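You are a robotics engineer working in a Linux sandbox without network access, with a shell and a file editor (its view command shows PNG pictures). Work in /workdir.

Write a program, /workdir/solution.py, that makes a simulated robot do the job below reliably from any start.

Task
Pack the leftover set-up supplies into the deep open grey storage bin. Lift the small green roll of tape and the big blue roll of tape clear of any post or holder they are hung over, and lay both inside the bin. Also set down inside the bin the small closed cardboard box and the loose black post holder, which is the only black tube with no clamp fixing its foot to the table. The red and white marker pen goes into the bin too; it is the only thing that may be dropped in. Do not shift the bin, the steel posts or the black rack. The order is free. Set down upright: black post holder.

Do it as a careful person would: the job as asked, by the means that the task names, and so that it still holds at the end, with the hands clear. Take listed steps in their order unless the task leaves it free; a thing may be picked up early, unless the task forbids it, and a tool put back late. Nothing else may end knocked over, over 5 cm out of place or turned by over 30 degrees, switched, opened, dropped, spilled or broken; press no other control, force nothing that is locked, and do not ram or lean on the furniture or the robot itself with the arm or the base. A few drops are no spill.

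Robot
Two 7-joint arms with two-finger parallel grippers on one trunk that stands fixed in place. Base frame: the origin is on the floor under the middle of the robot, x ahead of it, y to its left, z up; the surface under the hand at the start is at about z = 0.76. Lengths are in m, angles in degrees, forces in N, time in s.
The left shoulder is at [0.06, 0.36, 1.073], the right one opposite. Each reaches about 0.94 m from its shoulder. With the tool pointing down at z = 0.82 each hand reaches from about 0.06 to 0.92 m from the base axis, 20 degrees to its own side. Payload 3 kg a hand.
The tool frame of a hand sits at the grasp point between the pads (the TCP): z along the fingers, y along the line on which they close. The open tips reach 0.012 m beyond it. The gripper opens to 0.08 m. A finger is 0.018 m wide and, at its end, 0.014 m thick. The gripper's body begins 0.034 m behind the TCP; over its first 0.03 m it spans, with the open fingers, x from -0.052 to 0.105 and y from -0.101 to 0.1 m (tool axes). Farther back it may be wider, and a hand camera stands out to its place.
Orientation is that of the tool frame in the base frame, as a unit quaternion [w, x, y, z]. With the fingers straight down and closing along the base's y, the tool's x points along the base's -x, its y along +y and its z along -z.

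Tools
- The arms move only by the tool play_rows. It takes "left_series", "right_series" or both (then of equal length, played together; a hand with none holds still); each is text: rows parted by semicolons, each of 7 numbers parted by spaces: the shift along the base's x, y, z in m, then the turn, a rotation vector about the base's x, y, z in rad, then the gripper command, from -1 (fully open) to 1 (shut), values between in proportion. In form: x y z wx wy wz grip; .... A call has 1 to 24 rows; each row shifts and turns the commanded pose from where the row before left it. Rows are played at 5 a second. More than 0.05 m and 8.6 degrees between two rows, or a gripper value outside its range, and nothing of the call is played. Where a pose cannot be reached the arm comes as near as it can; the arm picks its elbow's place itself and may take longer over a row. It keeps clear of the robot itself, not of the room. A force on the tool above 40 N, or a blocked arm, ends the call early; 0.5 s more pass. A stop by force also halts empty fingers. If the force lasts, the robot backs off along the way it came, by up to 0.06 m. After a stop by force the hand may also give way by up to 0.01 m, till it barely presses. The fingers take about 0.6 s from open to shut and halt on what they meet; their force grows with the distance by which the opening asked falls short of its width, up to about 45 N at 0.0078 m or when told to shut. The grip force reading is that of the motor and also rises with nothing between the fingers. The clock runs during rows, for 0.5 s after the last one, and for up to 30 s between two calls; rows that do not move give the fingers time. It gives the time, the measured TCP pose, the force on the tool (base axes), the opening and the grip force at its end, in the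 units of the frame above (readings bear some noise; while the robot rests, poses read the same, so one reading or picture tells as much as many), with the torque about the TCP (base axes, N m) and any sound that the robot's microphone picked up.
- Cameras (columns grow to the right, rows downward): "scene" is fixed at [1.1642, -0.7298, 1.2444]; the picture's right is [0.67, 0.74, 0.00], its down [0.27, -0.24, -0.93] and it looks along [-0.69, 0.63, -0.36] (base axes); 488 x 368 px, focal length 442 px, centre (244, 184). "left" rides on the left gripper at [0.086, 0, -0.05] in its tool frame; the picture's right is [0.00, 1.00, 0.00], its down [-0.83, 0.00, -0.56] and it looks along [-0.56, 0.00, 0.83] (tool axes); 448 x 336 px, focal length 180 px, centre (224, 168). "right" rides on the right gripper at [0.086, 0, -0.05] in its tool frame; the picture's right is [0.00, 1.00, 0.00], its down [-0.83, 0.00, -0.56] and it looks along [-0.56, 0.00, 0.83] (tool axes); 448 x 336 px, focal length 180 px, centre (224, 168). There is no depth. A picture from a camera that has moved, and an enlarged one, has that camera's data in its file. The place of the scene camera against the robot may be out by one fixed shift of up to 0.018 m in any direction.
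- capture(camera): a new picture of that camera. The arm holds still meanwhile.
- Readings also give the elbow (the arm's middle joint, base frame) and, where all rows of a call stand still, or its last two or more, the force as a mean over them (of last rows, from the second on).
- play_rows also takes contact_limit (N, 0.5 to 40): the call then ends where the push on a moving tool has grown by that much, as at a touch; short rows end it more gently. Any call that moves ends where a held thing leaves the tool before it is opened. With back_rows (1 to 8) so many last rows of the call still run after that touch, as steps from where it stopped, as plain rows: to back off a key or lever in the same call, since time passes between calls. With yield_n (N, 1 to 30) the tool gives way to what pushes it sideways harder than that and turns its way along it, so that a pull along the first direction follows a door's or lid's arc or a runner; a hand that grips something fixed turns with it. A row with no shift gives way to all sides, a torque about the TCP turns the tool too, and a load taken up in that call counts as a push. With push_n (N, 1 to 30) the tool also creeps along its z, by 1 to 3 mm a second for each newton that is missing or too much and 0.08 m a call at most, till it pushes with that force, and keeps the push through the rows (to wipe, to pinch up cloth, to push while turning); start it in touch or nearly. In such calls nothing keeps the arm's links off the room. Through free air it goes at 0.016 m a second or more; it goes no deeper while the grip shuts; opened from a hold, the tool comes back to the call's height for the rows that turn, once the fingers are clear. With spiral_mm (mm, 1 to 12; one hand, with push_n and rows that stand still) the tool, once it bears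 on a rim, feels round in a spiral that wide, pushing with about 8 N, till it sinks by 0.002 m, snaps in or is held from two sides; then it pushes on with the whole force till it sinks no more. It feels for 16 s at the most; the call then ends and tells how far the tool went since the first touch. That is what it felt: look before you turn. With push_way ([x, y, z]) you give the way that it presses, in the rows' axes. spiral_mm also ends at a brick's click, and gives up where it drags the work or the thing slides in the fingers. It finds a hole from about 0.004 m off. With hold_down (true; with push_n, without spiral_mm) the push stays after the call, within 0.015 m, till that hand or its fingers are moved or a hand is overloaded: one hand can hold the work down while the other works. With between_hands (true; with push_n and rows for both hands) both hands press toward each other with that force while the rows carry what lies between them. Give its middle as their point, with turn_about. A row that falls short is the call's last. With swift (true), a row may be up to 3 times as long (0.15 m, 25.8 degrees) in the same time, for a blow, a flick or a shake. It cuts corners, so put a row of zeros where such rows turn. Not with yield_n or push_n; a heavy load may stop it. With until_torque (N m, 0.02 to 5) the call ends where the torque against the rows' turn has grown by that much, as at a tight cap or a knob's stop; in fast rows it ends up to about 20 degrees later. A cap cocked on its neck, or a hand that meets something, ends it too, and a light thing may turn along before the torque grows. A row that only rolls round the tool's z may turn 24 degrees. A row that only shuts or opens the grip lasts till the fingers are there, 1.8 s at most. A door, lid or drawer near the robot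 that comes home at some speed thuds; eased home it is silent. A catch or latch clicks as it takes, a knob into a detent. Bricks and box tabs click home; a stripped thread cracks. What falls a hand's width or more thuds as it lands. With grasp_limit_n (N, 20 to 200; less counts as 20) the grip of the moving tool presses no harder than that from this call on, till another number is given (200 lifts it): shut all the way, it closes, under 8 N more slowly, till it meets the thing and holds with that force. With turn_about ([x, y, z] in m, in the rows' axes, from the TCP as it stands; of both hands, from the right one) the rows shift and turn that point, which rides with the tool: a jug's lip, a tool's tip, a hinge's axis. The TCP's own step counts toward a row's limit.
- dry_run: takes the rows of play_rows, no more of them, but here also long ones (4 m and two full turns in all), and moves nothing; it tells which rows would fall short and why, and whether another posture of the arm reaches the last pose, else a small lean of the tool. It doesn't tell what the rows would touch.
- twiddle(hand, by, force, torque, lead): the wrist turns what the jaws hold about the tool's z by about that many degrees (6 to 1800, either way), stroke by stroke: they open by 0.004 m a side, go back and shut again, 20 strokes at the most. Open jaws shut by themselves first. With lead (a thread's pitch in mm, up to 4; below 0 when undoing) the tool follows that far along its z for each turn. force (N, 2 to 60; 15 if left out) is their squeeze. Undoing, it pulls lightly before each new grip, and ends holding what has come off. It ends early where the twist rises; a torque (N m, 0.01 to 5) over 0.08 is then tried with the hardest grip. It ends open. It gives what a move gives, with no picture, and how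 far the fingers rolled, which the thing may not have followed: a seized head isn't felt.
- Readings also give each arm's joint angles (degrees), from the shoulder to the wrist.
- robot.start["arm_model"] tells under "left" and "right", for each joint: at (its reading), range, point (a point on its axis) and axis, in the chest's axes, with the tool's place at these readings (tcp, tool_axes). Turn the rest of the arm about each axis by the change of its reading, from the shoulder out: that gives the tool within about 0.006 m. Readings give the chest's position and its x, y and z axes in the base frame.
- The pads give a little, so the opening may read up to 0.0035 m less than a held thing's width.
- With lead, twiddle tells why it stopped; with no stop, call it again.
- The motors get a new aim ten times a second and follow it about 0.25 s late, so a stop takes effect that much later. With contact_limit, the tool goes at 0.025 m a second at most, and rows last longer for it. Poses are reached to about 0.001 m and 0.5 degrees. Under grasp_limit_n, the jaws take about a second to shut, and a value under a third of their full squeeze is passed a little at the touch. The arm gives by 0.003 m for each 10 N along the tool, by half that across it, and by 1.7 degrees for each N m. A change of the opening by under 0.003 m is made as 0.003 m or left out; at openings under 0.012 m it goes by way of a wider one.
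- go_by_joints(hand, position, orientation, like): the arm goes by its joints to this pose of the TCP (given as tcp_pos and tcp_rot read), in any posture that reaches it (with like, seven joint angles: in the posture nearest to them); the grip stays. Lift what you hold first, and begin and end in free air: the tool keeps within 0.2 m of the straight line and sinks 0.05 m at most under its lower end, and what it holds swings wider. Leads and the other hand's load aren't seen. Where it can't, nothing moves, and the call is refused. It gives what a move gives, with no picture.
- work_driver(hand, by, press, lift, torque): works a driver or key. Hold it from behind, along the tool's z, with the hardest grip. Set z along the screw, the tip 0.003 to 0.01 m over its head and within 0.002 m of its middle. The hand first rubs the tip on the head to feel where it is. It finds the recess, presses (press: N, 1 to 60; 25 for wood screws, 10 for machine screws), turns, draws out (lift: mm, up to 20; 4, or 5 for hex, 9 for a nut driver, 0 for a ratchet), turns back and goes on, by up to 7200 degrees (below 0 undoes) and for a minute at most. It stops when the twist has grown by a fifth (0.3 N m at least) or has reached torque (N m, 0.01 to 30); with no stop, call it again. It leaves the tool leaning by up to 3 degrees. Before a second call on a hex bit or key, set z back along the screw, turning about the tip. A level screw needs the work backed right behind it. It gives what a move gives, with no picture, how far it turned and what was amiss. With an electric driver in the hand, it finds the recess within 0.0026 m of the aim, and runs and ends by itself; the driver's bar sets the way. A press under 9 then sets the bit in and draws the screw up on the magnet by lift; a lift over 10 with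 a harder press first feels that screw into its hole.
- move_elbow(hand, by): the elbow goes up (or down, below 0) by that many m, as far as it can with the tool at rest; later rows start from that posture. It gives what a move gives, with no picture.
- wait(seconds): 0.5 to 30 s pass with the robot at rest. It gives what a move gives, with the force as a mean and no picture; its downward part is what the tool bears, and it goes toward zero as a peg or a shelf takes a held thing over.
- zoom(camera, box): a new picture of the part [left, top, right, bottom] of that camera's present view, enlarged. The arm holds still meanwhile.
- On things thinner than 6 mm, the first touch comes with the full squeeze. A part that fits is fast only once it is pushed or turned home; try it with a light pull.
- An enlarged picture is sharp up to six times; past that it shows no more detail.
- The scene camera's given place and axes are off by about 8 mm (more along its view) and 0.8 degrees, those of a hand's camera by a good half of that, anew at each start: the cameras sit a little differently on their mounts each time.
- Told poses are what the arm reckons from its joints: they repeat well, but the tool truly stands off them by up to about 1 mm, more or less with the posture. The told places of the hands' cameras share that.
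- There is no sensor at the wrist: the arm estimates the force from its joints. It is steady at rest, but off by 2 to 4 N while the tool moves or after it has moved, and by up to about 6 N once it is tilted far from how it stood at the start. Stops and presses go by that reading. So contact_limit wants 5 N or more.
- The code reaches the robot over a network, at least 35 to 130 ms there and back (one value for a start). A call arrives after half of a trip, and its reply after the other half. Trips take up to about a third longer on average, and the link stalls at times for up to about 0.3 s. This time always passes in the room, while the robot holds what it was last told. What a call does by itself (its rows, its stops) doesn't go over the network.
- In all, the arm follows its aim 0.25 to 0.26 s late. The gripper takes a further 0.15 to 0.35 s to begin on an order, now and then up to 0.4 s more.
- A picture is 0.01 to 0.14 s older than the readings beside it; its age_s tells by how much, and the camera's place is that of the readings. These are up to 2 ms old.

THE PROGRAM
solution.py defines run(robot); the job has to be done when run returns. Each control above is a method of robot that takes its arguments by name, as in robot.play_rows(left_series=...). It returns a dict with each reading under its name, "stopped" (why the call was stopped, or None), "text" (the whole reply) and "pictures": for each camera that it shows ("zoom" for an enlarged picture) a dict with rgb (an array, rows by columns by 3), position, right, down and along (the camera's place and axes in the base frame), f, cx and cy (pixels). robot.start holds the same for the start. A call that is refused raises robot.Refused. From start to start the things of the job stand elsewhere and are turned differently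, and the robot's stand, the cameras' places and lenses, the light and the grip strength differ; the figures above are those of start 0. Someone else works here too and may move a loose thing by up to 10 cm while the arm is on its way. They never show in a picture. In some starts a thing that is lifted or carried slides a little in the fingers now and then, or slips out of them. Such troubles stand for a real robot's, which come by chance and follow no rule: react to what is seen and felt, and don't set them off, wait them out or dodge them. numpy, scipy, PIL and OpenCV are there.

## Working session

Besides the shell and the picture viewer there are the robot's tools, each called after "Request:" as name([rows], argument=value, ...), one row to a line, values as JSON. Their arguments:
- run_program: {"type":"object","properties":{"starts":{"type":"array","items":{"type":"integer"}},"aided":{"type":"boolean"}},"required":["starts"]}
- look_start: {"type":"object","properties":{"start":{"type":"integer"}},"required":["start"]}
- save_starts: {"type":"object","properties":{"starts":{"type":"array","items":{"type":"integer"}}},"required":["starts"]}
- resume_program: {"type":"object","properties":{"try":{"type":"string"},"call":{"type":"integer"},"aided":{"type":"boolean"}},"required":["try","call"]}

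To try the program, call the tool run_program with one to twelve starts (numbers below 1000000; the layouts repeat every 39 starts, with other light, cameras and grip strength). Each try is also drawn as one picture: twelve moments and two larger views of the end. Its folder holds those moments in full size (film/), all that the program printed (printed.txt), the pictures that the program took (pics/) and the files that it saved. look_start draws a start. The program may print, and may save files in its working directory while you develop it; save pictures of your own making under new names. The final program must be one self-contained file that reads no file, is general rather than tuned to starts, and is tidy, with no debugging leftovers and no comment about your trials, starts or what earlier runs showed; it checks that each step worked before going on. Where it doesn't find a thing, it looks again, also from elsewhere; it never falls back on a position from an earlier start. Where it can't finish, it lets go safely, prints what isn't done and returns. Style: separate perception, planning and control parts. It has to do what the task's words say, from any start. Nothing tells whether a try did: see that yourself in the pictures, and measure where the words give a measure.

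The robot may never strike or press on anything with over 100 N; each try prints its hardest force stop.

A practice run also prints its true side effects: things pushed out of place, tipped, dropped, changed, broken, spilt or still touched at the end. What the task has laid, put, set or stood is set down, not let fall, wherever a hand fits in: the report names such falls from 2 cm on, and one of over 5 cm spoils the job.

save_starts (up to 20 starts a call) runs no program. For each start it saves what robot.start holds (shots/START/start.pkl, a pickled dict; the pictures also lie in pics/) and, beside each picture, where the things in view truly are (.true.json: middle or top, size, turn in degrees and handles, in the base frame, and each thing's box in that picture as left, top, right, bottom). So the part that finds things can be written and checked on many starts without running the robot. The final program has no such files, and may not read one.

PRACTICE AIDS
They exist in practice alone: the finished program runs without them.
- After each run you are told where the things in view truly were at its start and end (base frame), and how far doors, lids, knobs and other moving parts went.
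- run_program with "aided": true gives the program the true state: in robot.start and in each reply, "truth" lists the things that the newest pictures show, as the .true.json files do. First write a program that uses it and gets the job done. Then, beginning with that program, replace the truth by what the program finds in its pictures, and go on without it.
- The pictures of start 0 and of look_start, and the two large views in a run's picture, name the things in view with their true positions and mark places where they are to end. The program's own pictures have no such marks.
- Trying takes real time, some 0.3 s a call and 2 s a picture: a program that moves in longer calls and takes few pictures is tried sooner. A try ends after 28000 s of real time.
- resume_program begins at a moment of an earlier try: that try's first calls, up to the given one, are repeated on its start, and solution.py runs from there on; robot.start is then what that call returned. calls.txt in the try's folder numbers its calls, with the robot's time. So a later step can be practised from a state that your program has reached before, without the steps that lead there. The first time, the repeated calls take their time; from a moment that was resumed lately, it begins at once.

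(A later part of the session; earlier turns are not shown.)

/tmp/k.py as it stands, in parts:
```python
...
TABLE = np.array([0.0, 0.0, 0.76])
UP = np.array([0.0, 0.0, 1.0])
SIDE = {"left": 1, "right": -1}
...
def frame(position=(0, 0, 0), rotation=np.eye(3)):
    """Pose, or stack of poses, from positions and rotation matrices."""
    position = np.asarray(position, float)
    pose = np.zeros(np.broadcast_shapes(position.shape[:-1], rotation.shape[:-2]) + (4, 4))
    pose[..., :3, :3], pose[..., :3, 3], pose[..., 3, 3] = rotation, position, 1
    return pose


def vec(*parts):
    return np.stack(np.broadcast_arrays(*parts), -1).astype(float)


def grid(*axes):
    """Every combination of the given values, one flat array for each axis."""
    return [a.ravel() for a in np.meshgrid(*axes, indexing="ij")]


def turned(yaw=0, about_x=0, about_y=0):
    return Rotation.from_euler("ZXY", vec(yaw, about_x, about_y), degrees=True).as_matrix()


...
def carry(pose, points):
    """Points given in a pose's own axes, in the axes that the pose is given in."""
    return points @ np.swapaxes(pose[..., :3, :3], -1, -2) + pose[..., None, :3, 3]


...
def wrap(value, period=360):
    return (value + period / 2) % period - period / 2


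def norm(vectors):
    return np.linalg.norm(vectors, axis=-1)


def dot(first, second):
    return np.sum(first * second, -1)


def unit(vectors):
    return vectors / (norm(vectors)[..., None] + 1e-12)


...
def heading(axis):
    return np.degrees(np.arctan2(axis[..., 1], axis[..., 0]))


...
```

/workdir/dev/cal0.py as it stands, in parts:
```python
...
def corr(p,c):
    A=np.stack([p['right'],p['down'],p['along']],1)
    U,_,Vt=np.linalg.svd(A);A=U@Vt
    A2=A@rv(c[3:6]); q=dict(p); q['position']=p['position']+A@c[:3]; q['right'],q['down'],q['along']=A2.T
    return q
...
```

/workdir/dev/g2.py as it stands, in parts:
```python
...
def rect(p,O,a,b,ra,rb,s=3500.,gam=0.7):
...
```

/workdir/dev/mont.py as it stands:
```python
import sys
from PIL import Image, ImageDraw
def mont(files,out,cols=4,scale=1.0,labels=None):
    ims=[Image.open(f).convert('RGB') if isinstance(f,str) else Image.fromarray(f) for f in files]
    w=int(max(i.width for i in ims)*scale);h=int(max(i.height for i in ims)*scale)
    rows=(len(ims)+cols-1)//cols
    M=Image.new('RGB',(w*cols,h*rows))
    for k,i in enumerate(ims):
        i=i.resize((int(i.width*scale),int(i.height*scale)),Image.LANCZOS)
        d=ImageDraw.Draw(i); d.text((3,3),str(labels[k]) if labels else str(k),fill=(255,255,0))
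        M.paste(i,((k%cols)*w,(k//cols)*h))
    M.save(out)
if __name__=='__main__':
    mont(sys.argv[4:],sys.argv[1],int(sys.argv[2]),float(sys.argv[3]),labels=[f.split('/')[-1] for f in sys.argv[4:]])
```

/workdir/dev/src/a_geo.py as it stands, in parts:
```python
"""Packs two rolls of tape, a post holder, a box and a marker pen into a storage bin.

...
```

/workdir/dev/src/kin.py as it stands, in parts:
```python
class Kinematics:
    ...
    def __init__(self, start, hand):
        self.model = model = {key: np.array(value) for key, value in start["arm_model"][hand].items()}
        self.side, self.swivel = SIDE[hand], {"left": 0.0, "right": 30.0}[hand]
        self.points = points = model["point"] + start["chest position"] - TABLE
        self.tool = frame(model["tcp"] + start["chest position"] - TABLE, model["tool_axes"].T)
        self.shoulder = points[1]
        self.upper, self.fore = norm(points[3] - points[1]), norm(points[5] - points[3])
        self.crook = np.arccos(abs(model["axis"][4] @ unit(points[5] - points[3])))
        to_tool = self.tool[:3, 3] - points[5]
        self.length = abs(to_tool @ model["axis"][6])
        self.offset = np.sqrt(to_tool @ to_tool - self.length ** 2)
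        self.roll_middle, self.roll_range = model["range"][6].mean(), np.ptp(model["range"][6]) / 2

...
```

View /workdir/dev/v/a.png

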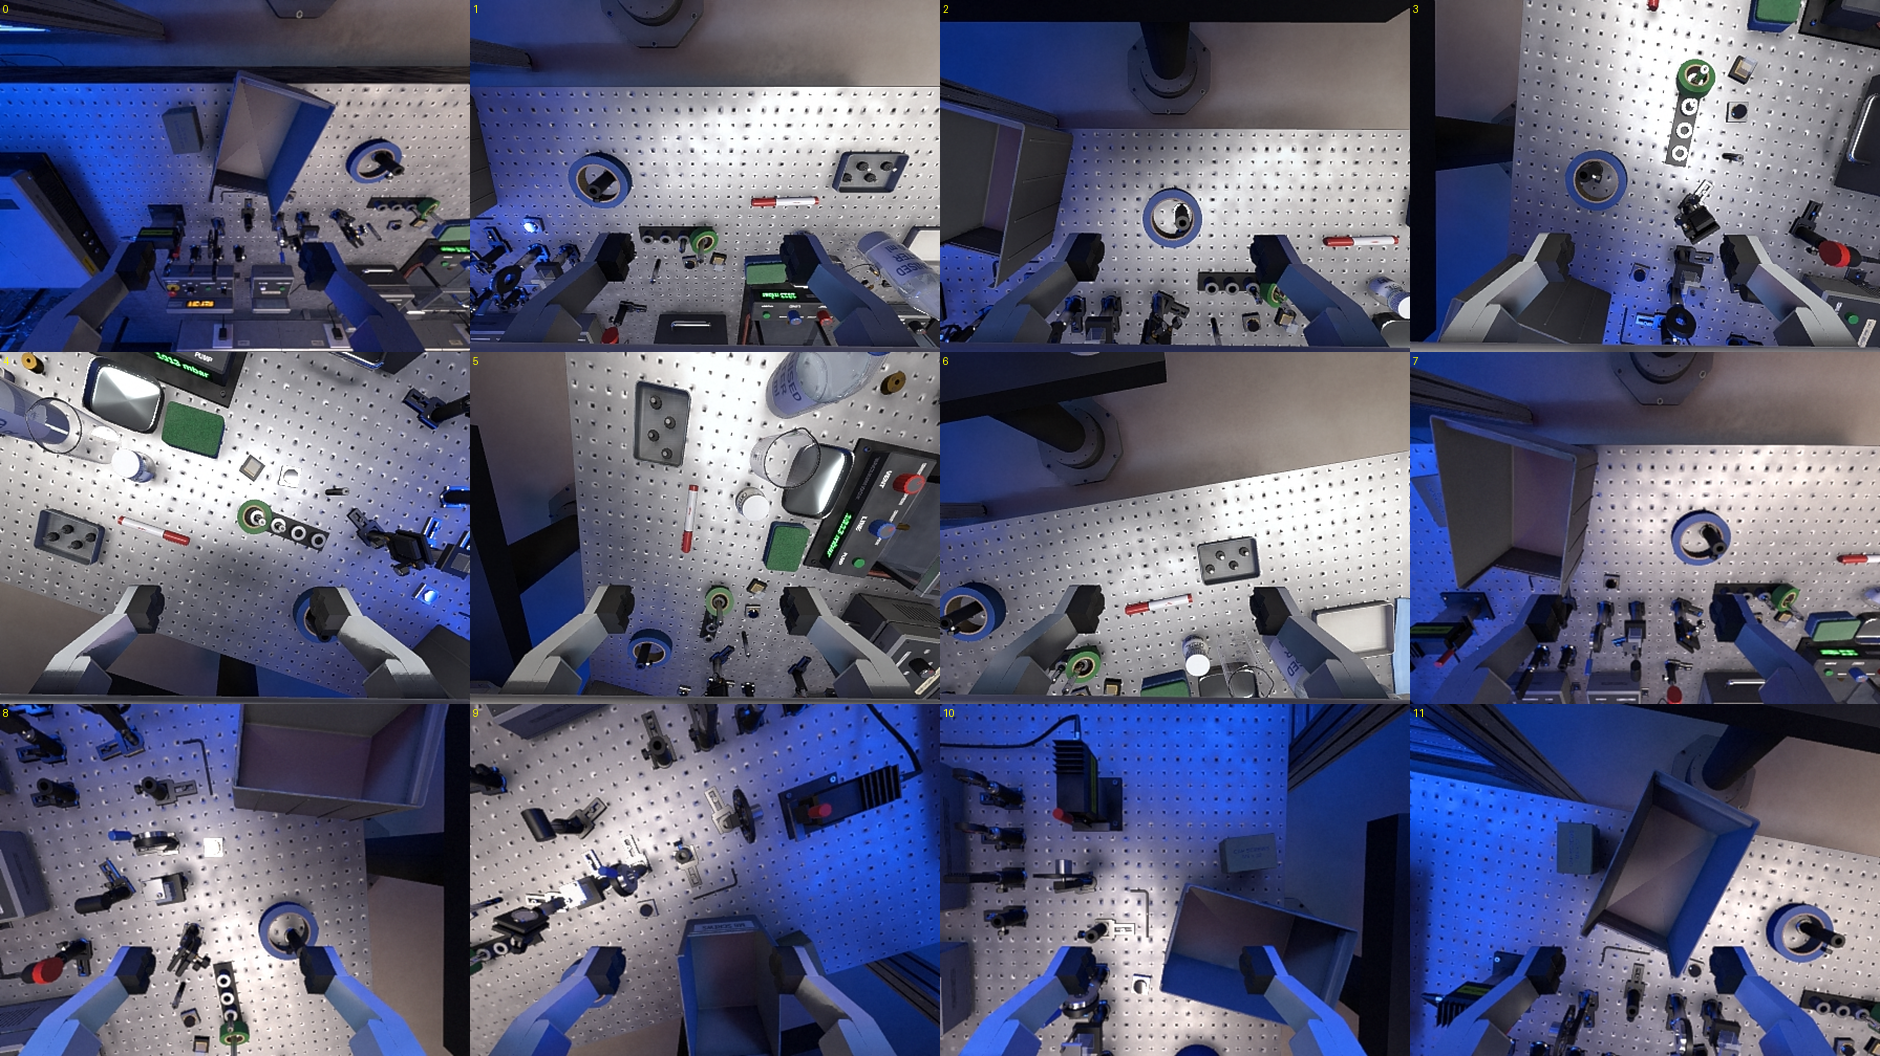

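```bash
cd /workdir/dev; cat > src/c_view.py <<'E'
# ======================================================================================
# Perception: pictures, the table and what stands on it
# ======================================================================================

CELL = 0.002
CORNER = np.array([0.2, -0.85])
CELLS = np.stack(np.meshgrid(np.arange(440), np.arange(850), indexing="ij"), -1) * CELL + CORNER
HOLE_PITCH = 0.025


def cell_of(points):
    """Index into a map of the table for each point."""
    index = np.rint((points[..., :2] - CORNER) / CELL).astype(int)
    return index[..., 0].clip(0, CELLS.shape[0] - 1), index[..., 1].clip(0, CELLS.shape[1] - 1)


def disc(radius):
    return cv2.getStructuringElement(cv2.MORPH_ELLIPSE, (2 * round(radius / CELL) + 1,) * 2)


def blur(image, sigma):
    return cv2.GaussianBlur(image, (0, 0), sigma)


def sample(image, pixels):
    """Bilinear lookup at (column, row) positions of any shape; zero outside the image."""
    flat = pixels.reshape(-1, 2).astype(np.float32)
    padded = np.resize(flat, (len(flat) // 1024 + 1, 1024, 2))
    values = cv2.remap(image, padded, None, cv2.INTER_LINEAR)
    return values.reshape(-1, *image.shape[2:])[:len(flat)].reshape(pixels.shape[:-1] + image.shape[2:])


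class View:
    """A hand camera's picture, with the pose and opening of the hand that took it."""

    def __init__(self, picture, tool, gap):
        axes = np.stack([picture[key] for key in ("right", "down", "along")], 1)
        self.told = self.camera = frame(picture["position"] - TABLE, Rotation.from_matrix(axes).as_matrix())
        self.focal, self.centre = picture["f"], np.array([picture["cx"], picture["cy"]]) - 0.5
        self.rgb, self.tool, self.gap = np.asarray(picture["rgb"], np.float32), tool, gap
        self.log = np.log(self.rgb + 12)

    def mount(self, error):
        """Correct the camera's pose by a shift and a turn in its own axes."""
        self.camera = self.told @ frame(error[:3], Rotation.from_rotvec(error[3:6]).as_matrix())
        return self

    @property
    def eye(self):
        return self.camera[:3, 3]

    def project(self, points):
        local = (points - self.eye) @ self.camera[:3, :3]
        return local[..., :2] * (self.focal / np.maximum(local[..., 2:], 1e-3)) + self.centre

    def cast(self, pixels, height=0.0):
        """Where the rays through these pixels meet a level plane."""
        rays = vec(*((pixels - self.centre) / self.focal).T, 1) @ self.camera[:3, :3].T
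        return self.eye + rays * ((height - self.eye[2]) / rays[..., 2:])

    @cached_property
    def unmasked(self):
        """One wherever the picture is not covered by the hand itself."""
        mask = np.ones(self.rgb.shape[:2], np.float32)
        near = self.gap / 2
        parts = [grid([-.022, .022], [-.2, .2], [-.033, -.06])]
        for sign in (-1, 1):
            pad = grid([-.0115, .0115], sign * np.array([near - .001, near + .016]), [.0135, -.012])
            link = np.hstack([grid([-.012, .012], sign * np.array([near + .006, near + .018]), [-.002]),
                              grid([-.013, .013], sign * np.array([near + .014, near + .036]), [-.034])])
            parts += [pad, link]
        for corners in parts:
            outline = self.project(carry(self.tool, vec(*corners))).clip(-9999, 9999)
            cv2.fillConvexPoly(mask, cv2.convexHull(outline.astype(np.int32)), 0)
        return mask

    def from_above(self):
        """The picture laid onto the table plane, and where it is valid."""
        pixels = self.project(vec(*np.moveaxis(CELLS, -1, 0), 0))
        valid = (sample(self.unmasked, pixels) > 0.99) & (norm(CELLS - self.eye[:2]) < 1.5 * self.eye[2])
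        return sample(self.log, pixels), valid

    @cached_property
    def holes(self):
        """Pixels of the table's screw holes: dark dots with an even surround."""
        image, valid = self.from_above()
        grey = image.mean(2)
        dots, smooth = blur(grey, 2.5) - blur(grey, 0.9), blur(grey, 0.8)
        peaks = (dots == cv2.dilate(dots, disc(0.008))) & (dots > 0.035)
        i, j = np.nonzero(peaks & ndimage.binary_erosion(valid, iterations=7))
        around = np.radians(np.arange(0, 360, 22.5))
        ring = sample(smooth, vec(j[:, None] + 5 * np.cos(around), i[:, None] + 5 * np.sin(around)))
        keep = (ring.std(1) < 0.09) & (ring.min(1) > smooth[i, j] + 0.05)
        i, j = i[keep], j[keep]
        offsets = [(low - high) / (2 * (low + high - 2 * dots[i, j]) - 1e-9)
                   for low, high in ((dots[i - 1, j], dots[i + 1, j]), (dots[i, j - 1], dots[i, j + 1]))]
        return self.project(vec(*(CELLS[i, j] + CELL * vec(*offsets)).T, 0))

    @cached_property
    def bare(self):
        """Map of where the picture shows bare table: like the surround of a hole close by."""
        image, valid = self.from_above()
        holes = self.cast(self.holes)
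        if len(holes) < 5:
            return np.zeros(valid.shape, bool)
        holes = holes[norm(wrap(holes[:, :2] - lattice_phase(holes), HOLE_PITCH)) < 0.004]
        others = np.ones(valid.shape, bool)
        others[cell_of(holes)] = False
        distance, nearest = ndimage.distance_transform_edt(others, sampling=CELL, return_indices=True)
        colour = cv2.medianBlur(image, 5)
        surround = cv2.medianBlur((image * 40).astype(np.uint8), 9)[tuple(nearest)] / 40
        alike = np.abs(colour - surround).max(2) < 0.2
        return valid & (distance < 0.021) & (alike | (distance < 0.007))


def lattice_waves(points):
    return np.exp(2j * np.pi * points[..., :2] / HOLE_PITCH)


def lattice_phase(points):
    return np.angle(lattice_waves(points).sum(-2)) * HOLE_PITCH / (2 * np.pi)


def calibrate(views):
    """A camera's mounting error: the one that lays the holes of all views onto one lattice."""
    views = [view for view in views if len(view.holes) > 20]
    spread = np.repeat([0.006, 0.01], 3)

    def holes(error):
        return [view.mount(error).cast(view.holes) for view in views]

    def misfit(error, shared):
        spots = [np.vstack(holes(error))] if shared else holes(error)
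        apart = [wrap(spot[:, :2] - lattice_phase(spot), HOLE_PITCH).ravel() / 0.001 for spot in spots]
        return np.r_[np.concatenate(apart), 2 * error / spread]

    def agreement(error):
        return np.abs(lattice_waves(np.vstack(holes(error))).mean(0)).mean() - 0.005 * np.sum((error / spread) ** 2)

    def refine(error, shared):
        return least_squares(misfit, error, args=(shared,), loss="soft_l1", x_scale=spread, max_nfev=30).x

    if not views:
        return np.zeros(6)
    error = refine(np.zeros(6), False)
    steps = np.arange(-0.015, 0.016, 0.003)
    error = refine(max(error + vec(*grid(steps, steps, 0, 0, 0, 0)), key=agreement), True)
    for view in views:
        view.mount(error)
    return error


def relief(views, levels=np.arange(0, 0.2, 0.005)):
    """Upper bound on the height of what stands on each cell; the sight lines to bare table are free."""
    height = np.zeros(CELLS.shape[:2], np.float32)
    for level, above in zip(levels, levels[1:]):
        free = np.zeros(height.shape, np.uint8)
        for view in views:
            scale = view.eye[2] / (view.eye[2] - level)
            row, column = (view.eye[:2] - CORNER) / CELL * (1 - scale)
            free |= cv2.warpAffine(view.bare.view(np.uint8), np.array([[scale, 0, column], [0, scale, row]]),
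                                   height.shape[::-1], flags=cv2.INTER_NEAREST | cv2.WARP_INVERSE_MAP)
        height[(free == 0) & (height >= level - 1e-6)] = above
    return cv2.morphologyEx(height, cv2.MORPH_OPEN, disc(0.002))


E
cat > lib.py <<'E'
import sys,pickle,glob,time,os
sys.path.insert(0,'/workdir/dev')
for f in sorted(glob.glob('/workdir/dev/src/[a-h]_*.py')): exec(compile(open(f).read(),f,'exec'))
from mont import mont
def survey(d,cal=True):
    L,T=pickle.load(open(d+'/log.pkl','rb')); V={h:[View(p,t,g) for hh,p,g,t in L if hh==h] for h in SIDE}
    if cal:
        cf=d+'/cal.pkl'
        if not os.path.exists(cf): pickle.dump({h:calibrate(V[h]) for h in V},open(cf,'wb'))
        c=pickle.load(open(cf,'rb'))
        for h in V:
            for v in V[h]: v.mount(c[h])
    return V,T
SURV=[d for d in sorted(glob.glob('/workdir/runs/011_*')) if os.path.exists(d+'/log.pkl')]
E
cat > t1.py <<'E'
from lib import *
out=[]
for d in SURV:
    V,T=survey(d,False)
    for h in V:
        t0=time.time(); e=calibrate(V[h]); P=[v.cast(v.holes) for v in V[h]]; A=np.vstack(P); ph=lattice_phase(A)
        print(d[-2:],h,np.round(e[:3]*1000,1),np.round(np.degrees(e[3:]),2),[len(p) for p in P],'ph',np.round(ph*1000,1),'mad %.2f'%(1000*np.median(abs(wrap(A[:,:2]-ph,.025)))),'viewdev %.1f'%max(1000*norm(wrap(lattice_phase(p)-ph,.025)) for p in P),'%.1fs'%(time.time()-t0))
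    if len(out)<4:
        t0=time.time(); H=relief(V['left']+V['right']); print(time.time()-t0)
        out.append(cv2.applyColorMap((H/0.2*255).astype(np.uint8),cv2.COLORMAP_TURBO)[...,::-1].copy())
mont(out,'v/a.png',2,1.1)
E
python t1.py
```

```text
39 left [ 3.   2.8 -9.5] [-0.19 -0.15 -0.39] [387, 341, 252, 349, 404, 276, 283] ph [-11.6  11.1] mad 0.46 viewdev 0.4 0.3s
39 right [ 0.4 -2.3 -4.1] [ 0.14 -0.33  0.11] [407, 264, 280, 359, 307, 288] ph [-11.7  12. ] mad 0.37 viewdev 0.4 0.3s
0.9476468563079834
40 left [4.  0.4 0.4] [-0.01  0.41  0.15] [376, 380, 297, 359, 401, 303, 317] ph [11.6 10.7] mad 0.38 viewdev 0.9 0.3s
40 right [ 1.9 -3.3 -0.1] [-0.25  0.19 -0.22] [246, 203, 258, 293, 295, 247] ph [11.5 12.2] mad 0.62 viewdev 0.6 0.2s
0.8712513446807861
41 left [ 2.  -3.7 -1.7] [-0.21  0.02 -0.17] [433, 228, 190, 265, 370, 293, 235] ph [11.4 11.7] mad 0.39 viewdev 0.6 0.3s
41 right [ 2.2  3.1 -7.5] [ 0.26  0.05 -0.29] [271, 186, 204, 314, 256, 193] ph [ 12.2 -12.2] mad 0.54 viewdev 1.0 0.2s
0.878657341003418
42 left [-0.8  0.1 -1.5] [-0.48 -0.32 -0.41] [512, 388, 280, 351, 425, 271, 286] ph [ 10.8 -11.7] mad 0.42 viewdev 0.8 0.3s
42 right [ 3.7 -2.3 -3.9] [ 0.3   0.15 -0.15] [334, 255, 288, 379, 300, 270] ph [ 12.  -11.1] mad 0.57 viewdev 2.2 0.2s
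0.8905665874481201
43 left [  4.1  -1.  -10.8] [-0.21  0.19  0.09] [388, 210, 135, 260, 356, 268, 166] ph [-10.9  12.1] mad 0.61 viewdev 0.7 0.3s
43 right [ 0.1  3.6 -2.2] [ 0.05  0.43 -0.32] [305, 185, 220, 317, 254, 184] ph [-11.4  12.3] mad 0.49 viewdev 0.8 0.2s
44 left [ 1.4  2.8 -2.1] [ 0.36 -0.07  0.16] [339, 215, 200, 264, 352, 240, 224] ph [12.2 12.2] mad 0.54 viewdev 0.4 0.3s
44 right [ 1.2 -4.7 -4.6] [-0.44  0.04 -0.04] [451, 230, 228, 358, 280, 253] ph [-12.3  12. ] mad 0.33 viewdev 0.3 0.3s
55 left [ -0.7  -0.6 -10.4] [-0.06  0.42 -0.07] [204, 171, 165, 245, 344, 261, 155] ph [-12.2  10.5] mad 0.68 viewdev 1.3 0.3s
55 right [ 4.3  1.  -4.9] [-0.18  0.43 -0.07] [499, 225, 256, 341, 280, 227] ph [12.2 12. ] mad 0.37 viewdev 0.6 0.3s
59 left [-0.   2.3 -4.2] [-0.28 -0.   -0.09] [407, 287, 240, 295, 435, 303, 268] ph [-12.5  12. ] mad 0.40 viewdev 0.4 0.3s
59 right [-1.5 -1.6 -5.9] [0.02 0.09 0.41] [334, 289, 285, 353, 319, 260] ph [-11.5  10.8] mad 0.38 viewdev 0.5 0.2s
67 left [  6.5  -5.8 -10.5] [ 0.06 -0.25 -0.26] [363, 245, 188, 280, 416, 348, 188] ph [-12.2  11.9] mad 0.41 viewdev 0.3 0.3s
67 right [ 3.1  2.  -0.3] [-0.35 -0.46 -0.23] [320, 165, 237, 320, 255, 183] ph [-12.3  11.7] mad 0.60 viewdev 0.3 0.2s
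72 left [-2.9  1.1 -0.9] [-0.16 -0.22  0.18] [476, 296, 248, 320, 436, 341, 269] ph [ 11.9 -12.1] mad 0.39 viewdev 0.7 0.3s
72 right [ 1.7 -3.9 -2.3] [-0.63  0.64  0.18] [422, 239, 280, 319, 308, 253] ph [-12.5 -12.3] mad 0.41 viewdev 0.4 0.3s
77 left [-1.8  1.9  6. ] [-0.16  0.13  0.37] [460, 345, 259, 319, 424, 337, 295] ph [-11.7  12. ] mad 0.33 viewdev 0.7 0.3s
77 right [0.  0.7 0.9] [-0.11  0.29 -0.34] [439, 281, 287, 380, 340, 303] ph [12.3 11.8] mad 0.31 viewdev 0.3 0.3s
```

View /workdir/dev/v/a.png

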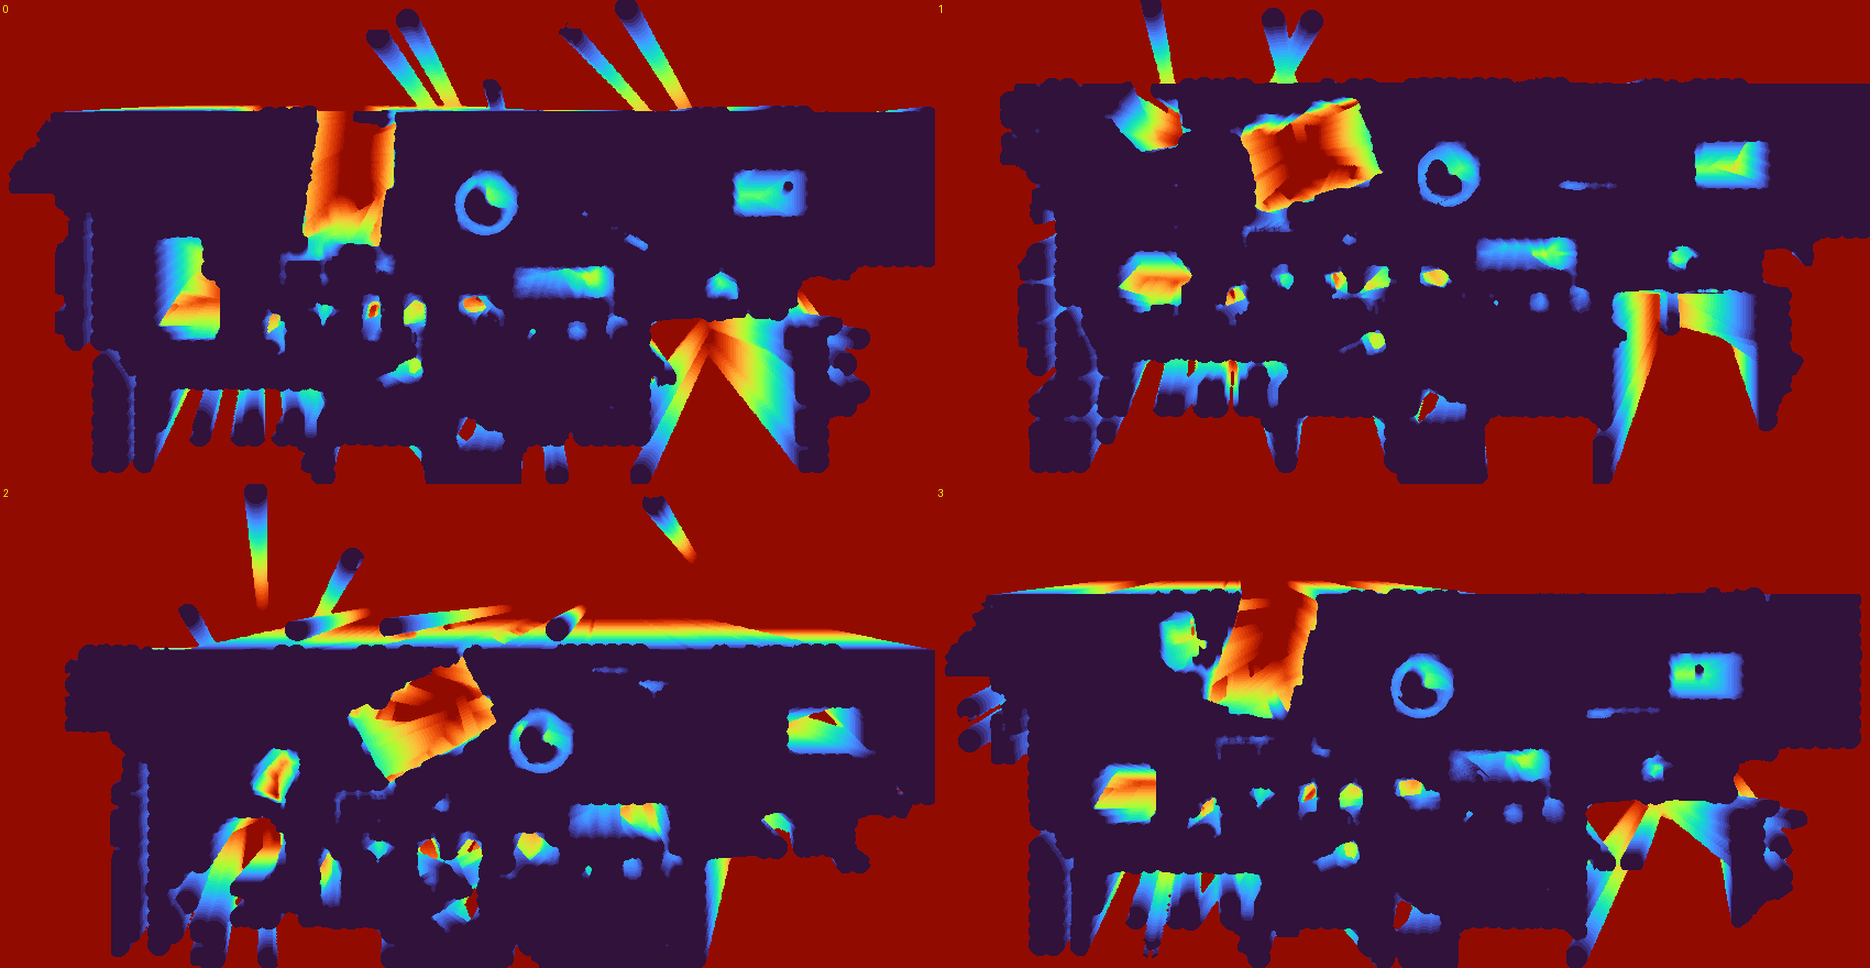

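```bash
cd /workdir/dev; python - <<'E'
from g2 import *
x=np.array([1.,0,0]); y=np.array([0,1.,0]); z=np.array([0,0,1.])
a=np.radians(8); u=np.array([np.cos(a),np.sin(a),0]); v=np.cross(z,u)
o=[rect(corr(L[25],cl),np.array([0.584,0.492,0.7685]),u,v,(-0.075,0.075),(-0.04,0.04),4200)]
o+=[rect(corr(L[i],cl),np.array([0.6095,0.2,0.83]),x,y,(-0.06,0.06),(-0.05,0.05),5000,0.45) for i in (13,15)]
o+=[(255*(L[i]['rgb']/255.)**0.5).astype(np.uint8) for i in (17,19,11)]
o[3:]=[cv2.resize(i,None,fx=1.4,fy=1.4,interpolation=cv2.INTER_CUBIC) for i in o[3:]]
mont(o,'v/a.png',3,1)
E
```

```text
(no output)
```

View /workdir/dev/v/a.png

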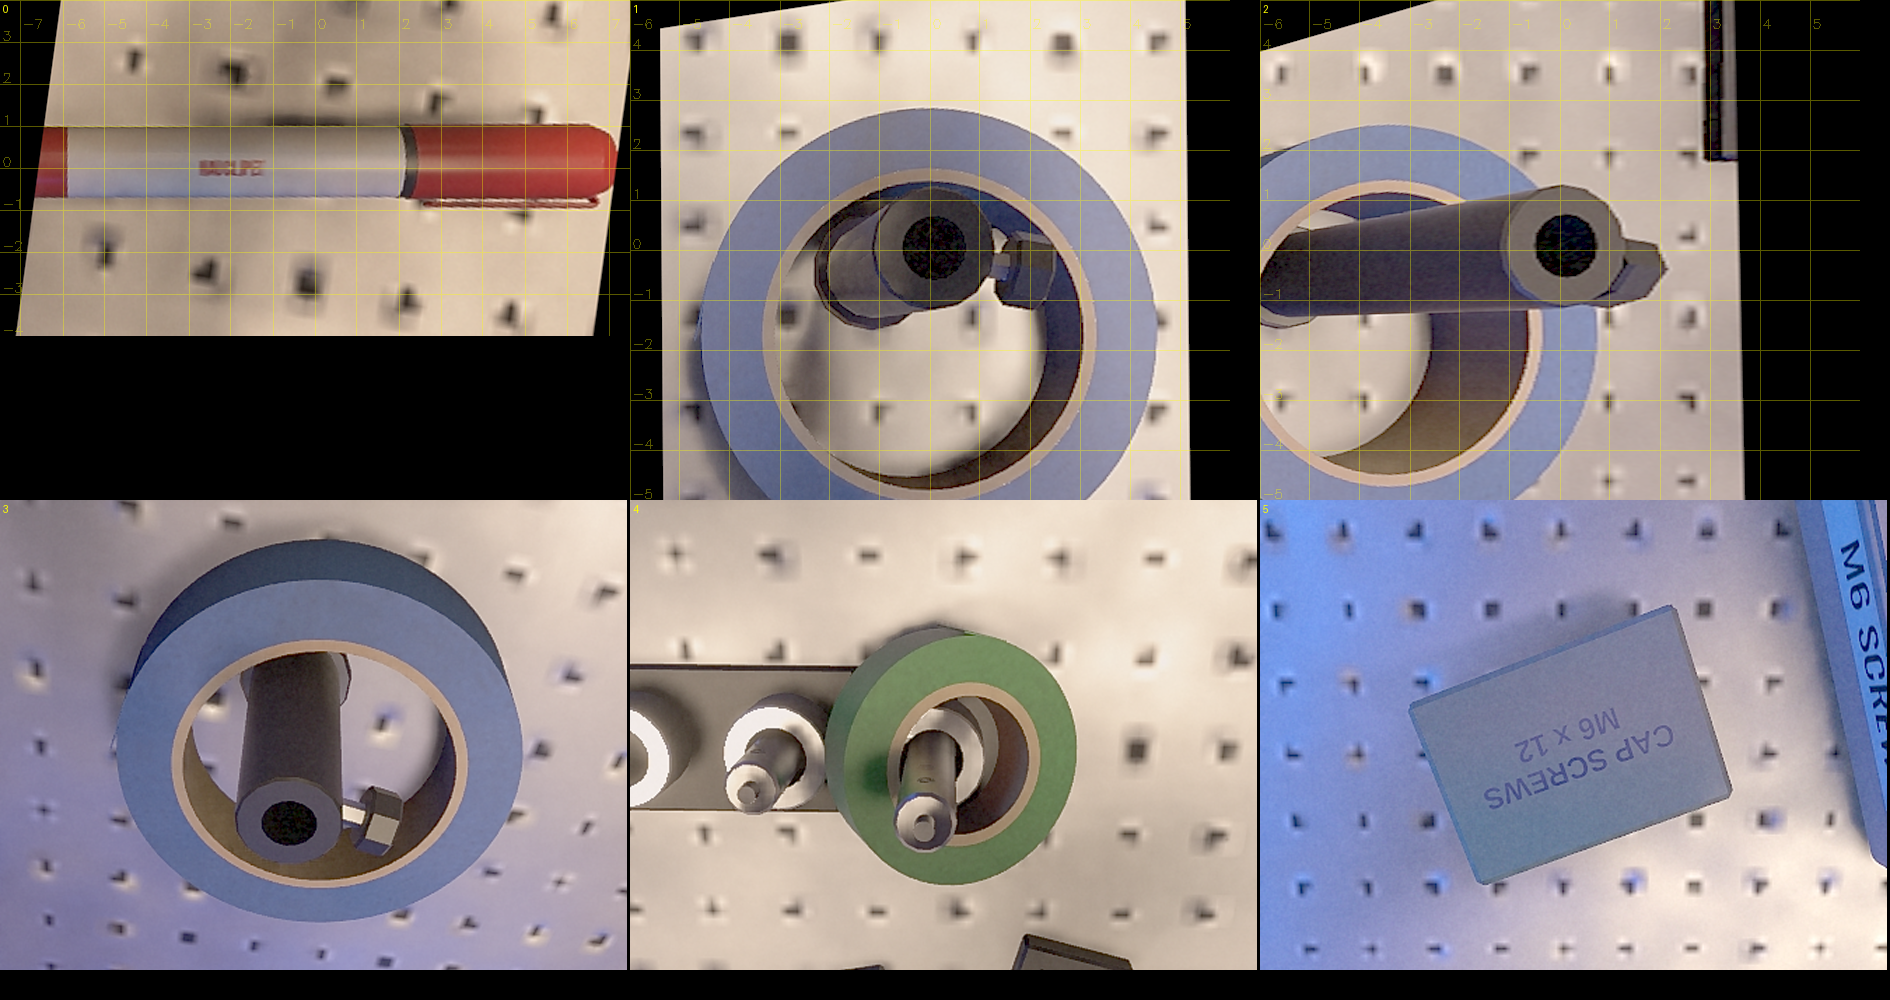

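```bash
cd /workdir/dev; cat > src/b_shapes.py <<'E'
# ======================================================================================
# Models of the things
# ======================================================================================

def polyline(*corners, step=0.005):
    """Points along straight edges, each as position and direction."""
    corners = np.array(corners, float)
    pieces = []
    for first, last in zip(corners, corners[1:]):
        count = int(norm(last - first) / step) + 1
        points = first + (np.arange(count)[:, None] + 0.5) / count * (last - first)
        pieces.append(np.stack([points, np.broadcast_to(unit(last - first), points.shape)], 1))
    return np.vstack(pieces)


def circle(radius, height, step=0.004):
    angle = np.linspace(0, 2 * np.pi, int(2 * np.pi * radius / step) + 6, endpoint=False)
    cosine, sine = np.cos(angle), np.sin(angle)
    return np.stack([vec(radius * cosine, radius * sine, height), vec(-sine, cosine, 0)], 1)


def move_edges(pose, edges):
    return np.stack([carry(pose, edges[:, 0]), edges[:, 1] @ pose[:3, :3].T], 1)


class Block:
    def __init__(self, x, y, z):
        self.low, self.high = np.array([x, y, z], float).T

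    def contains(self, points, grow=0.0):
        return ((points >= self.low - grow) & (points <= self.high + grow)).all(-1)

    def corners(self):
        return vec(*grid(*zip(self.low, self.high)))

    def edges(self, eye):
        corners = self.corners()
        return np.vstack([polyline(corners[i], corners[i | bit]) for i in range(8) for bit in (1, 2, 4) if not i & bit])


class Tube:
    """A rod or tube along the z axis of its pose; rings are further circles on its ends."""

    def __init__(self, radius, ends, bore=0.0, rings=(), pose=np.eye(4)):
        self.radius, self.ends, self.bore, self.pose = radius, ends, bore, pose
        self.radii = [r for r in (radius, bore, *rings) if r]

    def contains(self, points, grow=0.0):
        local = (points - self.pose[:3, 3]) @ self.pose[:3, :3]
        radial, along = norm(local[..., :2]), local[..., 2]
        solid = (radial <= self.radius + grow) & (along >= self.ends[0] - grow) & (along <= self.ends[1] + grow)
        return solid & (radial >= self.bore - grow) if self.bore else solid

    def corners(self):
        return carry(self.pose, np.vstack([circle(self.radius, end)[:, 0] for end in self.ends]))

    def edges(self, eye):
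        eye = (eye - self.pose[:3, 3]) @ self.pose[:3, :3]
        edges = [circle(radius, end) for radius in self.radii for end in self.ends]
        if norm(eye[:2]) > self.radius:
            grazing = np.arctan2(eye[1], eye[0]) + np.array([-1, 1]) * np.arccos(self.radius / norm(eye[:2]))
            edges += [polyline(*vec(self.radius * np.cos(a), self.radius * np.sin(a), self.ends), step=0.004)
                      for a in grazing]
        return move_edges(self.pose, np.vstack(edges))


@dataclass(eq=False)
class Shape:
    """A rigid thing. paint: points of it that show a colour; rests: its poses on a level top,
    each with the yaw after which it looks the same; lines: its edges, if not those of its parts."""
    name: str
    parts: list
    paint: list = field(default_factory=list)
    rests: list = field(default_factory=list)
    lines: np.ndarray = None

    def contains(self, points, grow=0.0):
        return np.any([part.contains(points, grow) for part in self.parts], 0)

    @cached_property
    def corners(self):
        return np.vstack([part.corners() for part in self.parts])

    @cached_property
    def skin(self):
        """Points about 2 mm apart all over the surface."""
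        points = []
        for part in self.parts:
            low, high = part.corners().min(0), part.corners().max(0)
            box = vec(*grid(*[np.linspace(a, b, int((b - a) / 0.002) + 2) for a, b in zip(low, high)]))
            points += [box[part.contains(box, 3e-4) & ~part.contains(box, -0.0015)], part.corners()]
        return np.vstack(points)

    def hides(self, points, eye):
        """Which of these points it covers from an eye, both given in its own axes."""
        steps = np.r_[np.arange(0.001, 0.04, 0.001), np.arange(0.04, 0.2, 0.002)]
        return self.contains(points[:, None] + unit(eye - points)[:, None] * steps[:, None], -2e-4).any(1)

    def edges(self, pose, eye):
        """The edges that show from an eye, in the thing's own axes."""
        eye = (eye - pose[:3, 3]) @ pose[:3, :3]
        edges = np.vstack([part.edges(eye) for part in self.parts]) if self.lines is None else self.lines
        edges = edges[np.abs(dot(edges[:, 1], unit(eye - edges[:, 0]))) < 0.95]
        return edges[~self.hides(edges[:, 0], eye)]


def rest(height, period, about_x=0, about_y=0):
    return frame((0, 0, height), turned(0, about_x, about_y)), period


def tape(name, colour, radius, bore, core, width):
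    face = circle((radius + core) / 2, 0, step=0.012)[:, 0]
    return Shape(name, [Tube(radius, (-width / 2, width / 2), bore, [core])],
                 [(colour, face + UP * width / 2)], [rest(width / 2, 0)])


def bin_shape():
    """The origin is under the middle; x runs across it, and y from the low front wall to the back."""
    half, long, high, sill = 0.075, 0.1175, 0.125, 0.069
    parts = [Block((-0.069, 0.069), (-0.11, 0.11), (0, BIN_FLOOR)),
             Block((-half, half), (0.112, long), (0, high)), Block((-half, half), (-long, -0.112), (0, sill))]
    lines = [polyline((-half, -long, high), (-half, long, high), (half, long, high), (half, -long, high)),
             polyline((-0.072, -0.112, high), (-0.072, 0.11, high)), polyline((0.072, -0.112, high), (0.072, 0.11, high)),
             polyline((-0.062, -long, sill), (0.062, -long, sill))]
    for x, y, z in ((0.069, 0.11, BIN_FLOOR), (0.072, 0.1135, 0)):
        lines.append(polyline((-x, -y, z), (-x, y, z), (x, y, z), (x, -y, z), (-x, -y, z), step=0.01))
    for side in (-1, 1):
        parts += [Block(sorted((side * 0.0712, side * half)), (-long, long), (0.04, high)),
                  Block(sorted((side * 0.0695, side * 0.0725)), (-0.113, 0.113), (0, 0.04)),
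                  Block(sorted((side * 0.063, side * half)), (-long, -0.112), (sill, high))]
        lines += [polyline((side * 0.072, end * 0.1135, 0), (side * half, end * long, high), step=0.01) for end in (-1, 1)]
    floor = vec(*grid([-0.055, 0, 0.055], np.linspace(-0.095, 0.095, 5), BIN_FLOOR))
    return Shape("bin", parts, [("solid", floor)], [rest(0, 360)], np.vstack(lines))


BIN_FLOOR = 0.004
BIN = bin_shape()
BLUE = tape("blue tape", "blue", 0.056, 0.038, 0.041, 0.025)
GREEN = tape("green tape", "green", 0.031, 0.0165, 0.019, 0.019)
BOX = Shape("box", [Block((-0.0425, 0.0425), (-0.03, 0.03), (-0.025, 0.025))],
            [("card", vec(*grid([-0.034, 0, 0.034], [-0.022, 0, 0.022], [0.025])))],
            [rest(0.025, 180), rest(0.03, 180, about_x=90), rest(0.0425, 180, about_y=90)])
HOLDER = Shape("post holder",
               [Tube(0.0122, (-0.03, 0.035), 0.0063), Tube(0.016, (-0.035, -0.03)),
                Tube(0.008, (0.017, 0.027), pose=frame((0, 0, 0.023), turned(about_y=90)))],
               [("black", np.vstack([circle(0.007, z, 0.02)[::2, 0] for z in (0, 0.017, 0.035)] + [vec([0.02, 0.023], 0, 0.023)]))],
               [rest(0.035, 360), (frame((0, 0, 0.0142), turned(0, 0, 93) @ turned(100)), 360),
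                (frame((0, 0, 0.0142), turned(0, 0, 93) @ turned(-100)), 360)])
MARKER = Shape("marker pen",
               [Tube(0.0083, (-0.0675, -0.06)), Tube(0.0083, (-0.06, 0.02)), Tube(0.0088, (0.02, 0.0675))],
               [("red", vec(0, 0, np.r_[-0.064, np.linspace(0.028, 0.062, 5)])),
                ("white", vec(0, 0, np.linspace(-0.052, 0.012, 6)))],
               [rest(0.0088, 360, about_y=90)])


E
cat > src/d_find.py <<'E'
# ======================================================================================
# Perception: finding a thing and fitting its model to the pictures' edges
# ======================================================================================

def ramp(values, low, high):
    return np.clip((values - low) / (high - low), 0, 1)


class Clues:
    """What each pixel of a view tells: the way its edge runs and the kind of surface it shows."""

    COLOURS = ("solid", "card", "black", "blue", "green", "red", "white")

    def __init__(self, view):
        self.view = view

    @cached_property
    def colours(self):
        view = self.view
        red, green, blue = cv2.split(blur(view.log, 0.7))
        light = (red + green + blue) / 3
        rows, columns = np.indices(light.shape)
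        ground = view.cast(vec(columns.ravel(), rows.ravel()))
        solid = 1 - view.bare[cell_of(ground)].reshape(light.shape).astype(np.float32)
        table = np.median(light[solid == 0]) if (solid == 0).any() else np.percentile(light, 70)
        greenness = ramp(np.minimum(green - red, 2 * green - red - blue), 0.08, 0.25)
        redness = ramp(np.minimum(red - green, red - blue + 0.25), 0.2, 0.45)
        blackness = ramp(table - light, 0.5, 0.9)
        maps = dict(solid=solid, card=solid * (1 - ramp(table - light, 0.9, 1.3)) * (1 - ramp(green - np.maximum(red, blue), 0.1, 0.2)),
                    black=blackness, blue=solid * ramp(blue - red, 0.1, 0.35), green=greenness, red=redness,
                    white=(1 - redness) * (1 - blackness))
        return {name: image.astype(np.float32) for name, image in maps.items()}


def edge_field(image, sigma, floor):
    """For each pixel, how clearly an edge runs there: cosine and sine of twice its normal's angle."""
    down, right = np.gradient(blur(image, sigma), axis=(0, 1))
    xx, xy, yy = (blur(dot(a, b), 0.7) for a, b in ((right, right), (right, down), (down, down)))
    return np.dstack([xx - yy, 2 * xy]) / (xx + yy + floor ** 2)[..., None]


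def double_angle(normals):
    x, y = np.moveaxis(unit(normals), -1, 0)
    return vec(x * x - y * y, 2 * x * y)


class Finder:
    """Finds things in a set of views that show the same state of the room."""

    def __init__(self, views):
        self.views, self.planes = views, {}

    def plane(self, height, colour=None):
        """The views' mean edge field, or colour, on a level plane; a map of every second cell."""
        key = round(height, 3), colour
        if key not in self.planes:
            cells = CELLS[::2, ::2] if colour else CELLS
            total, weight = 0, 0.7 if len(self.views) > 2 else 0.01
            for view in self.views:
                pixels = view.project(vec(cells[..., 0], cells[..., 1], height))
                valid = (sample(view.unmasked, pixels) > 0.99) & (norm(cells - view.eye[:2]) < 1.5 * view.eye[2])
                valid = cv2.erode(valid.astype(np.float32), np.ones((3, 3)))[..., None]
                if colour:
                    image = sample(view.clues.colours[colour], pixels)[..., None]
                else:
                    image = edge_field(sample(view.smooth, pixels), 0.7, 0.03)
                total, weight = total + image * valid, weight + valid
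            image = total / weight
            self.planes[key] = [np.ascontiguousarray(c if colour else blur(c, 0.7)[::2, ::2]) for c in np.moveaxis(image, -1, 0)]
        return self.planes[key]

    def guesses(self, shape, lie, area, count):
        """Poses where the thing, seen from above in one of its rests, matches best."""
        resting, period = lie
        edges = move_edges(resting, shape.edges(resting, 10 * UP))
        edges = edges[(np.abs(edges[:, 1, 2]) < 0.3) & (edges[:, 0, 2] > 0.4 * edges[:, 0, 2].max())]
        rows, columns = np.nonzero(area[::2, ::2])
        top, left, height, width = rows.min(), columns.min(), np.ptp(rows) + 1, np.ptp(columns) + 1
        step = np.degrees(0.005 / norm(edges[:, 0, :2]).max())
        best, best_yaw = np.full((height, width), -9.0), np.zeros((height, width))
        for yaw in np.arange(0, period or 1, step):
            pose = frame(rotation=turned(yaw))
            turned_edges = move_edges(pose, edges)
            normals = double_angle(vec(turned_edges[:, 1, 0], -turned_edges[:, 1, 1]))
            terms = [(point, None, normal / len(edges)) for point, normal in zip(turned_edges[:, 0], normals)]
            terms += [(point, colour, [0.6 / len(points) / len(shape.paint)])
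                      for colour, points in shape.paint for point in carry(pose @ resting, points)]
            score = np.zeros((height, width), np.float32)
            for point, colour, weights in terms:
                row, column = np.rint(point[:2] / (2 * CELL)).astype(int) + (top, left)
                level = round(point[2] / 0.008) * 0.008 if colour else round(point[2] / 0.002) * 0.002
                for image, weight in zip(self.plane(level, colour), weights):
                    score += np.float32(weight) * image[row:row + height, column:column + width]
            best_yaw[score > best] = yaw
            best = np.maximum(best, score)
        peaks = (best == ndimage.maximum_filter(best, 7)) & area[::2, ::2][top:top + height, left:left + width]
        ranked = np.argwhere(peaks)[np.argsort(-best[peaks])[:count]]
        return [frame((*CELLS[2 * (i + top), 2 * (j + left)], 0), turned(best_yaw[i, j])) @ resting for i, j in ranked], -np.sort(-best[peaks])[:count]


E
python - <<'E'
s=open('src/c_view.py').read()
s=s.replace('''    def from_above(self):''','''    @cached_property
    def clues(self):
        return Clues(self)

    @cached_property
    def smooth(self):
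        return blur(self.log, max(0.3, 0.4 * self.focal * CELL / self.eye[2]))

    def from_above(self):''').replace("return sample(self.log, pixels), valid","return sample(self.smooth, pixels), valid")
open('src/c_view.py','w').write(s)
E
cat >> lib.py <<'E'
NAMES={'parts bin':BIN,'masking tape':BLUE,'insulating tape':GREEN,'short screw box':BOX,'tall post holder':HOLDER,'marker pen':MARKER}
def tpose(n,t):
    c=np.array(t['centre'])-TABLE; y=t['yaw']; s=NAMES[n]
    if s is BIN: return frame((*c[:2],0),turned(y))
    if s is HOLDER: return frame(c-turned(y+90)@[0.0055,0,0],turned(y+90))
    if s is MARKER: return frame(c,turned(y,0,90))
    if s is GREEN: return frame(c,turned(0,-t['tilt']))
    return frame(c,turned(y))
AREA=(CELLS[...,0]>0.38)&(CELLS[...,0]<0.92)&(abs(CELLS[...,1])<0.68)
E
cat > t2.py <<'E'
from lib import *
for d in SURV:
    V,T=survey(d); F=Finder(V['left']+V['right']); o=d[-2:]
    for n,s in NAMES.items():
        t0=time.time(); P,S=F.guesses(s,s.rests[0],AREA,4); tp=tpose(n,T[n]); D=[norm((p-tp)[:2,3]) for p in P]; k=int(np.argmin(D))
        ax=2 if s is MARKER else 0
        o+=' |%s #%d %.0fmm %+.0fd %.2f/%.2f %.0fs'%(s.name[:4],k,D[k]*1000,wrap(heading(P[k][:3,ax])-heading(tp[:3,ax]),s.rests[0][1] or 1e-9),S[k],np.delete(S,k).max(),time.time()-t0)
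    print(o)
E
python t2.py
```

```text
39 |bin #0 1mm -0d 1.29/0.76 4s |blue #0 4mm -0d 1.28/0.62 1s |gree #1 2mm +0d 0.64/0.65 1s |box #0 4mm +4d 1.04/0.85 1s |post #0 1mm -10d 0.96/0.65 1s |mark #0 4mm +2d 1.11/0.75 2s
40 |bin #0 2mm -1d 1.24/0.80 4s |blue #0 1mm -0d 1.24/0.64 1s |gree #0 1mm +0d 0.79/0.68 1s |box #0 2mm -1d 0.95/0.86 1s |post #0 2mm -10d 0.93/0.66 1s |mark #0 2mm -2d 1.12/0.84 2s
41 |bin #0 2mm +1d 1.29/0.78 4s |blue #0 2mm -0d 1.15/0.62 1s |gree #0 4mm +0d 0.86/0.59 1s |box #0 1mm +0d 1.19/0.84 1s |post #0 0mm -52d 0.91/0.66 1s |mark #0 5mm -1d 1.09/0.76 2s
42 |bin #0 3mm -0d 1.29/0.79 4s |blue #0 2mm -0d 1.30/0.61 1s |gree #0 4mm +0d 0.74/0.67 1s |box #0 2mm -0d 0.98/0.84 1s |post #0 1mm -137d 0.89/0.64 1s |mark #0 0mm -0d 1.13/0.76 2s
43 |bin #0 2mm +1d 1.27/0.89 4s |blue #0 1mm -0d 1.23/0.64 1s |gree #0 9mm +0d 0.80/0.28 1s |box #0 2mm -2d 1.04/0.70 1s |post #0 3mm +149d 0.91/0.65 1s |mark #0 3mm -0d 0.98/0.65 2s
44 |bin #0 1mm -0d 1.32/0.76 4s |blue #0 3mm -0d 1.27/0.62 1s |gree #0 5mm +0d 0.78/0.66 1s |box #0 3mm +0d 1.07/0.80 1s |post #0 1mm -10d 0.94/0.70 1s |mark #0 1mm +0d 1.11/0.70 2s
55 |bin #0 1mm +1d 1.30/0.77 4s |blue #0 4mm -0d 1.25/0.65 1s |gree #0 4mm +0d 0.65/0.52 1s |box #0 2mm +3d 1.09/0.72 1s |post #0 0mm -10d 0.87/0.67 1s |mark #0 4mm +1d 1.14/0.73 2s
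59 |bin #0 2mm +0d 1.32/0.88 5s |blue #0 4mm -0d 1.25/0.69 1s |gree #0 4mm +0d 0.76/0.64 1s |box #0 3mm +4d 1.14/0.75 1s |post #0 0mm -10d 0.95/0.65 1s |mark #0 4mm +1d 1.12/0.74 2s
67 |bin #0 2mm +1d 1.32/1.13 5s |blue #0 2mm -0d 1.23/0.63 1s |gree #0 4mm +0d 0.66/0.53 1s |box #0 2mm +2d 1.17/0.74 1s |post #0 0mm -10d 0.93/0.67 1s |mark #0 2mm -0d 1.17/0.76 2s
72 |bin #0 1mm +0d 1.31/0.78 4s |blue #0 2mm -0d 1.24/0.67 1s |gree #0 4mm +0d 0.75/0.68 1s |box #0 2mm +2d 1.07/0.77 1s |post #0 0mm -52d 0.95/0.64 1s |mark #0 2mm +1d 1.11/0.72 2s
77 |bin #0 1mm +1d 1.28/0.75 4s |blue #0 1mm -0d 1.23/0.65 1s |gree #0 6mm +0d 0.76/0.66 1s |box #0 2mm +1d 1.12/0.88 1s |post #0 2mm +149d 0.91/0.67 1s |mark #0 2mm +2d 1.09/0.63 2s
```

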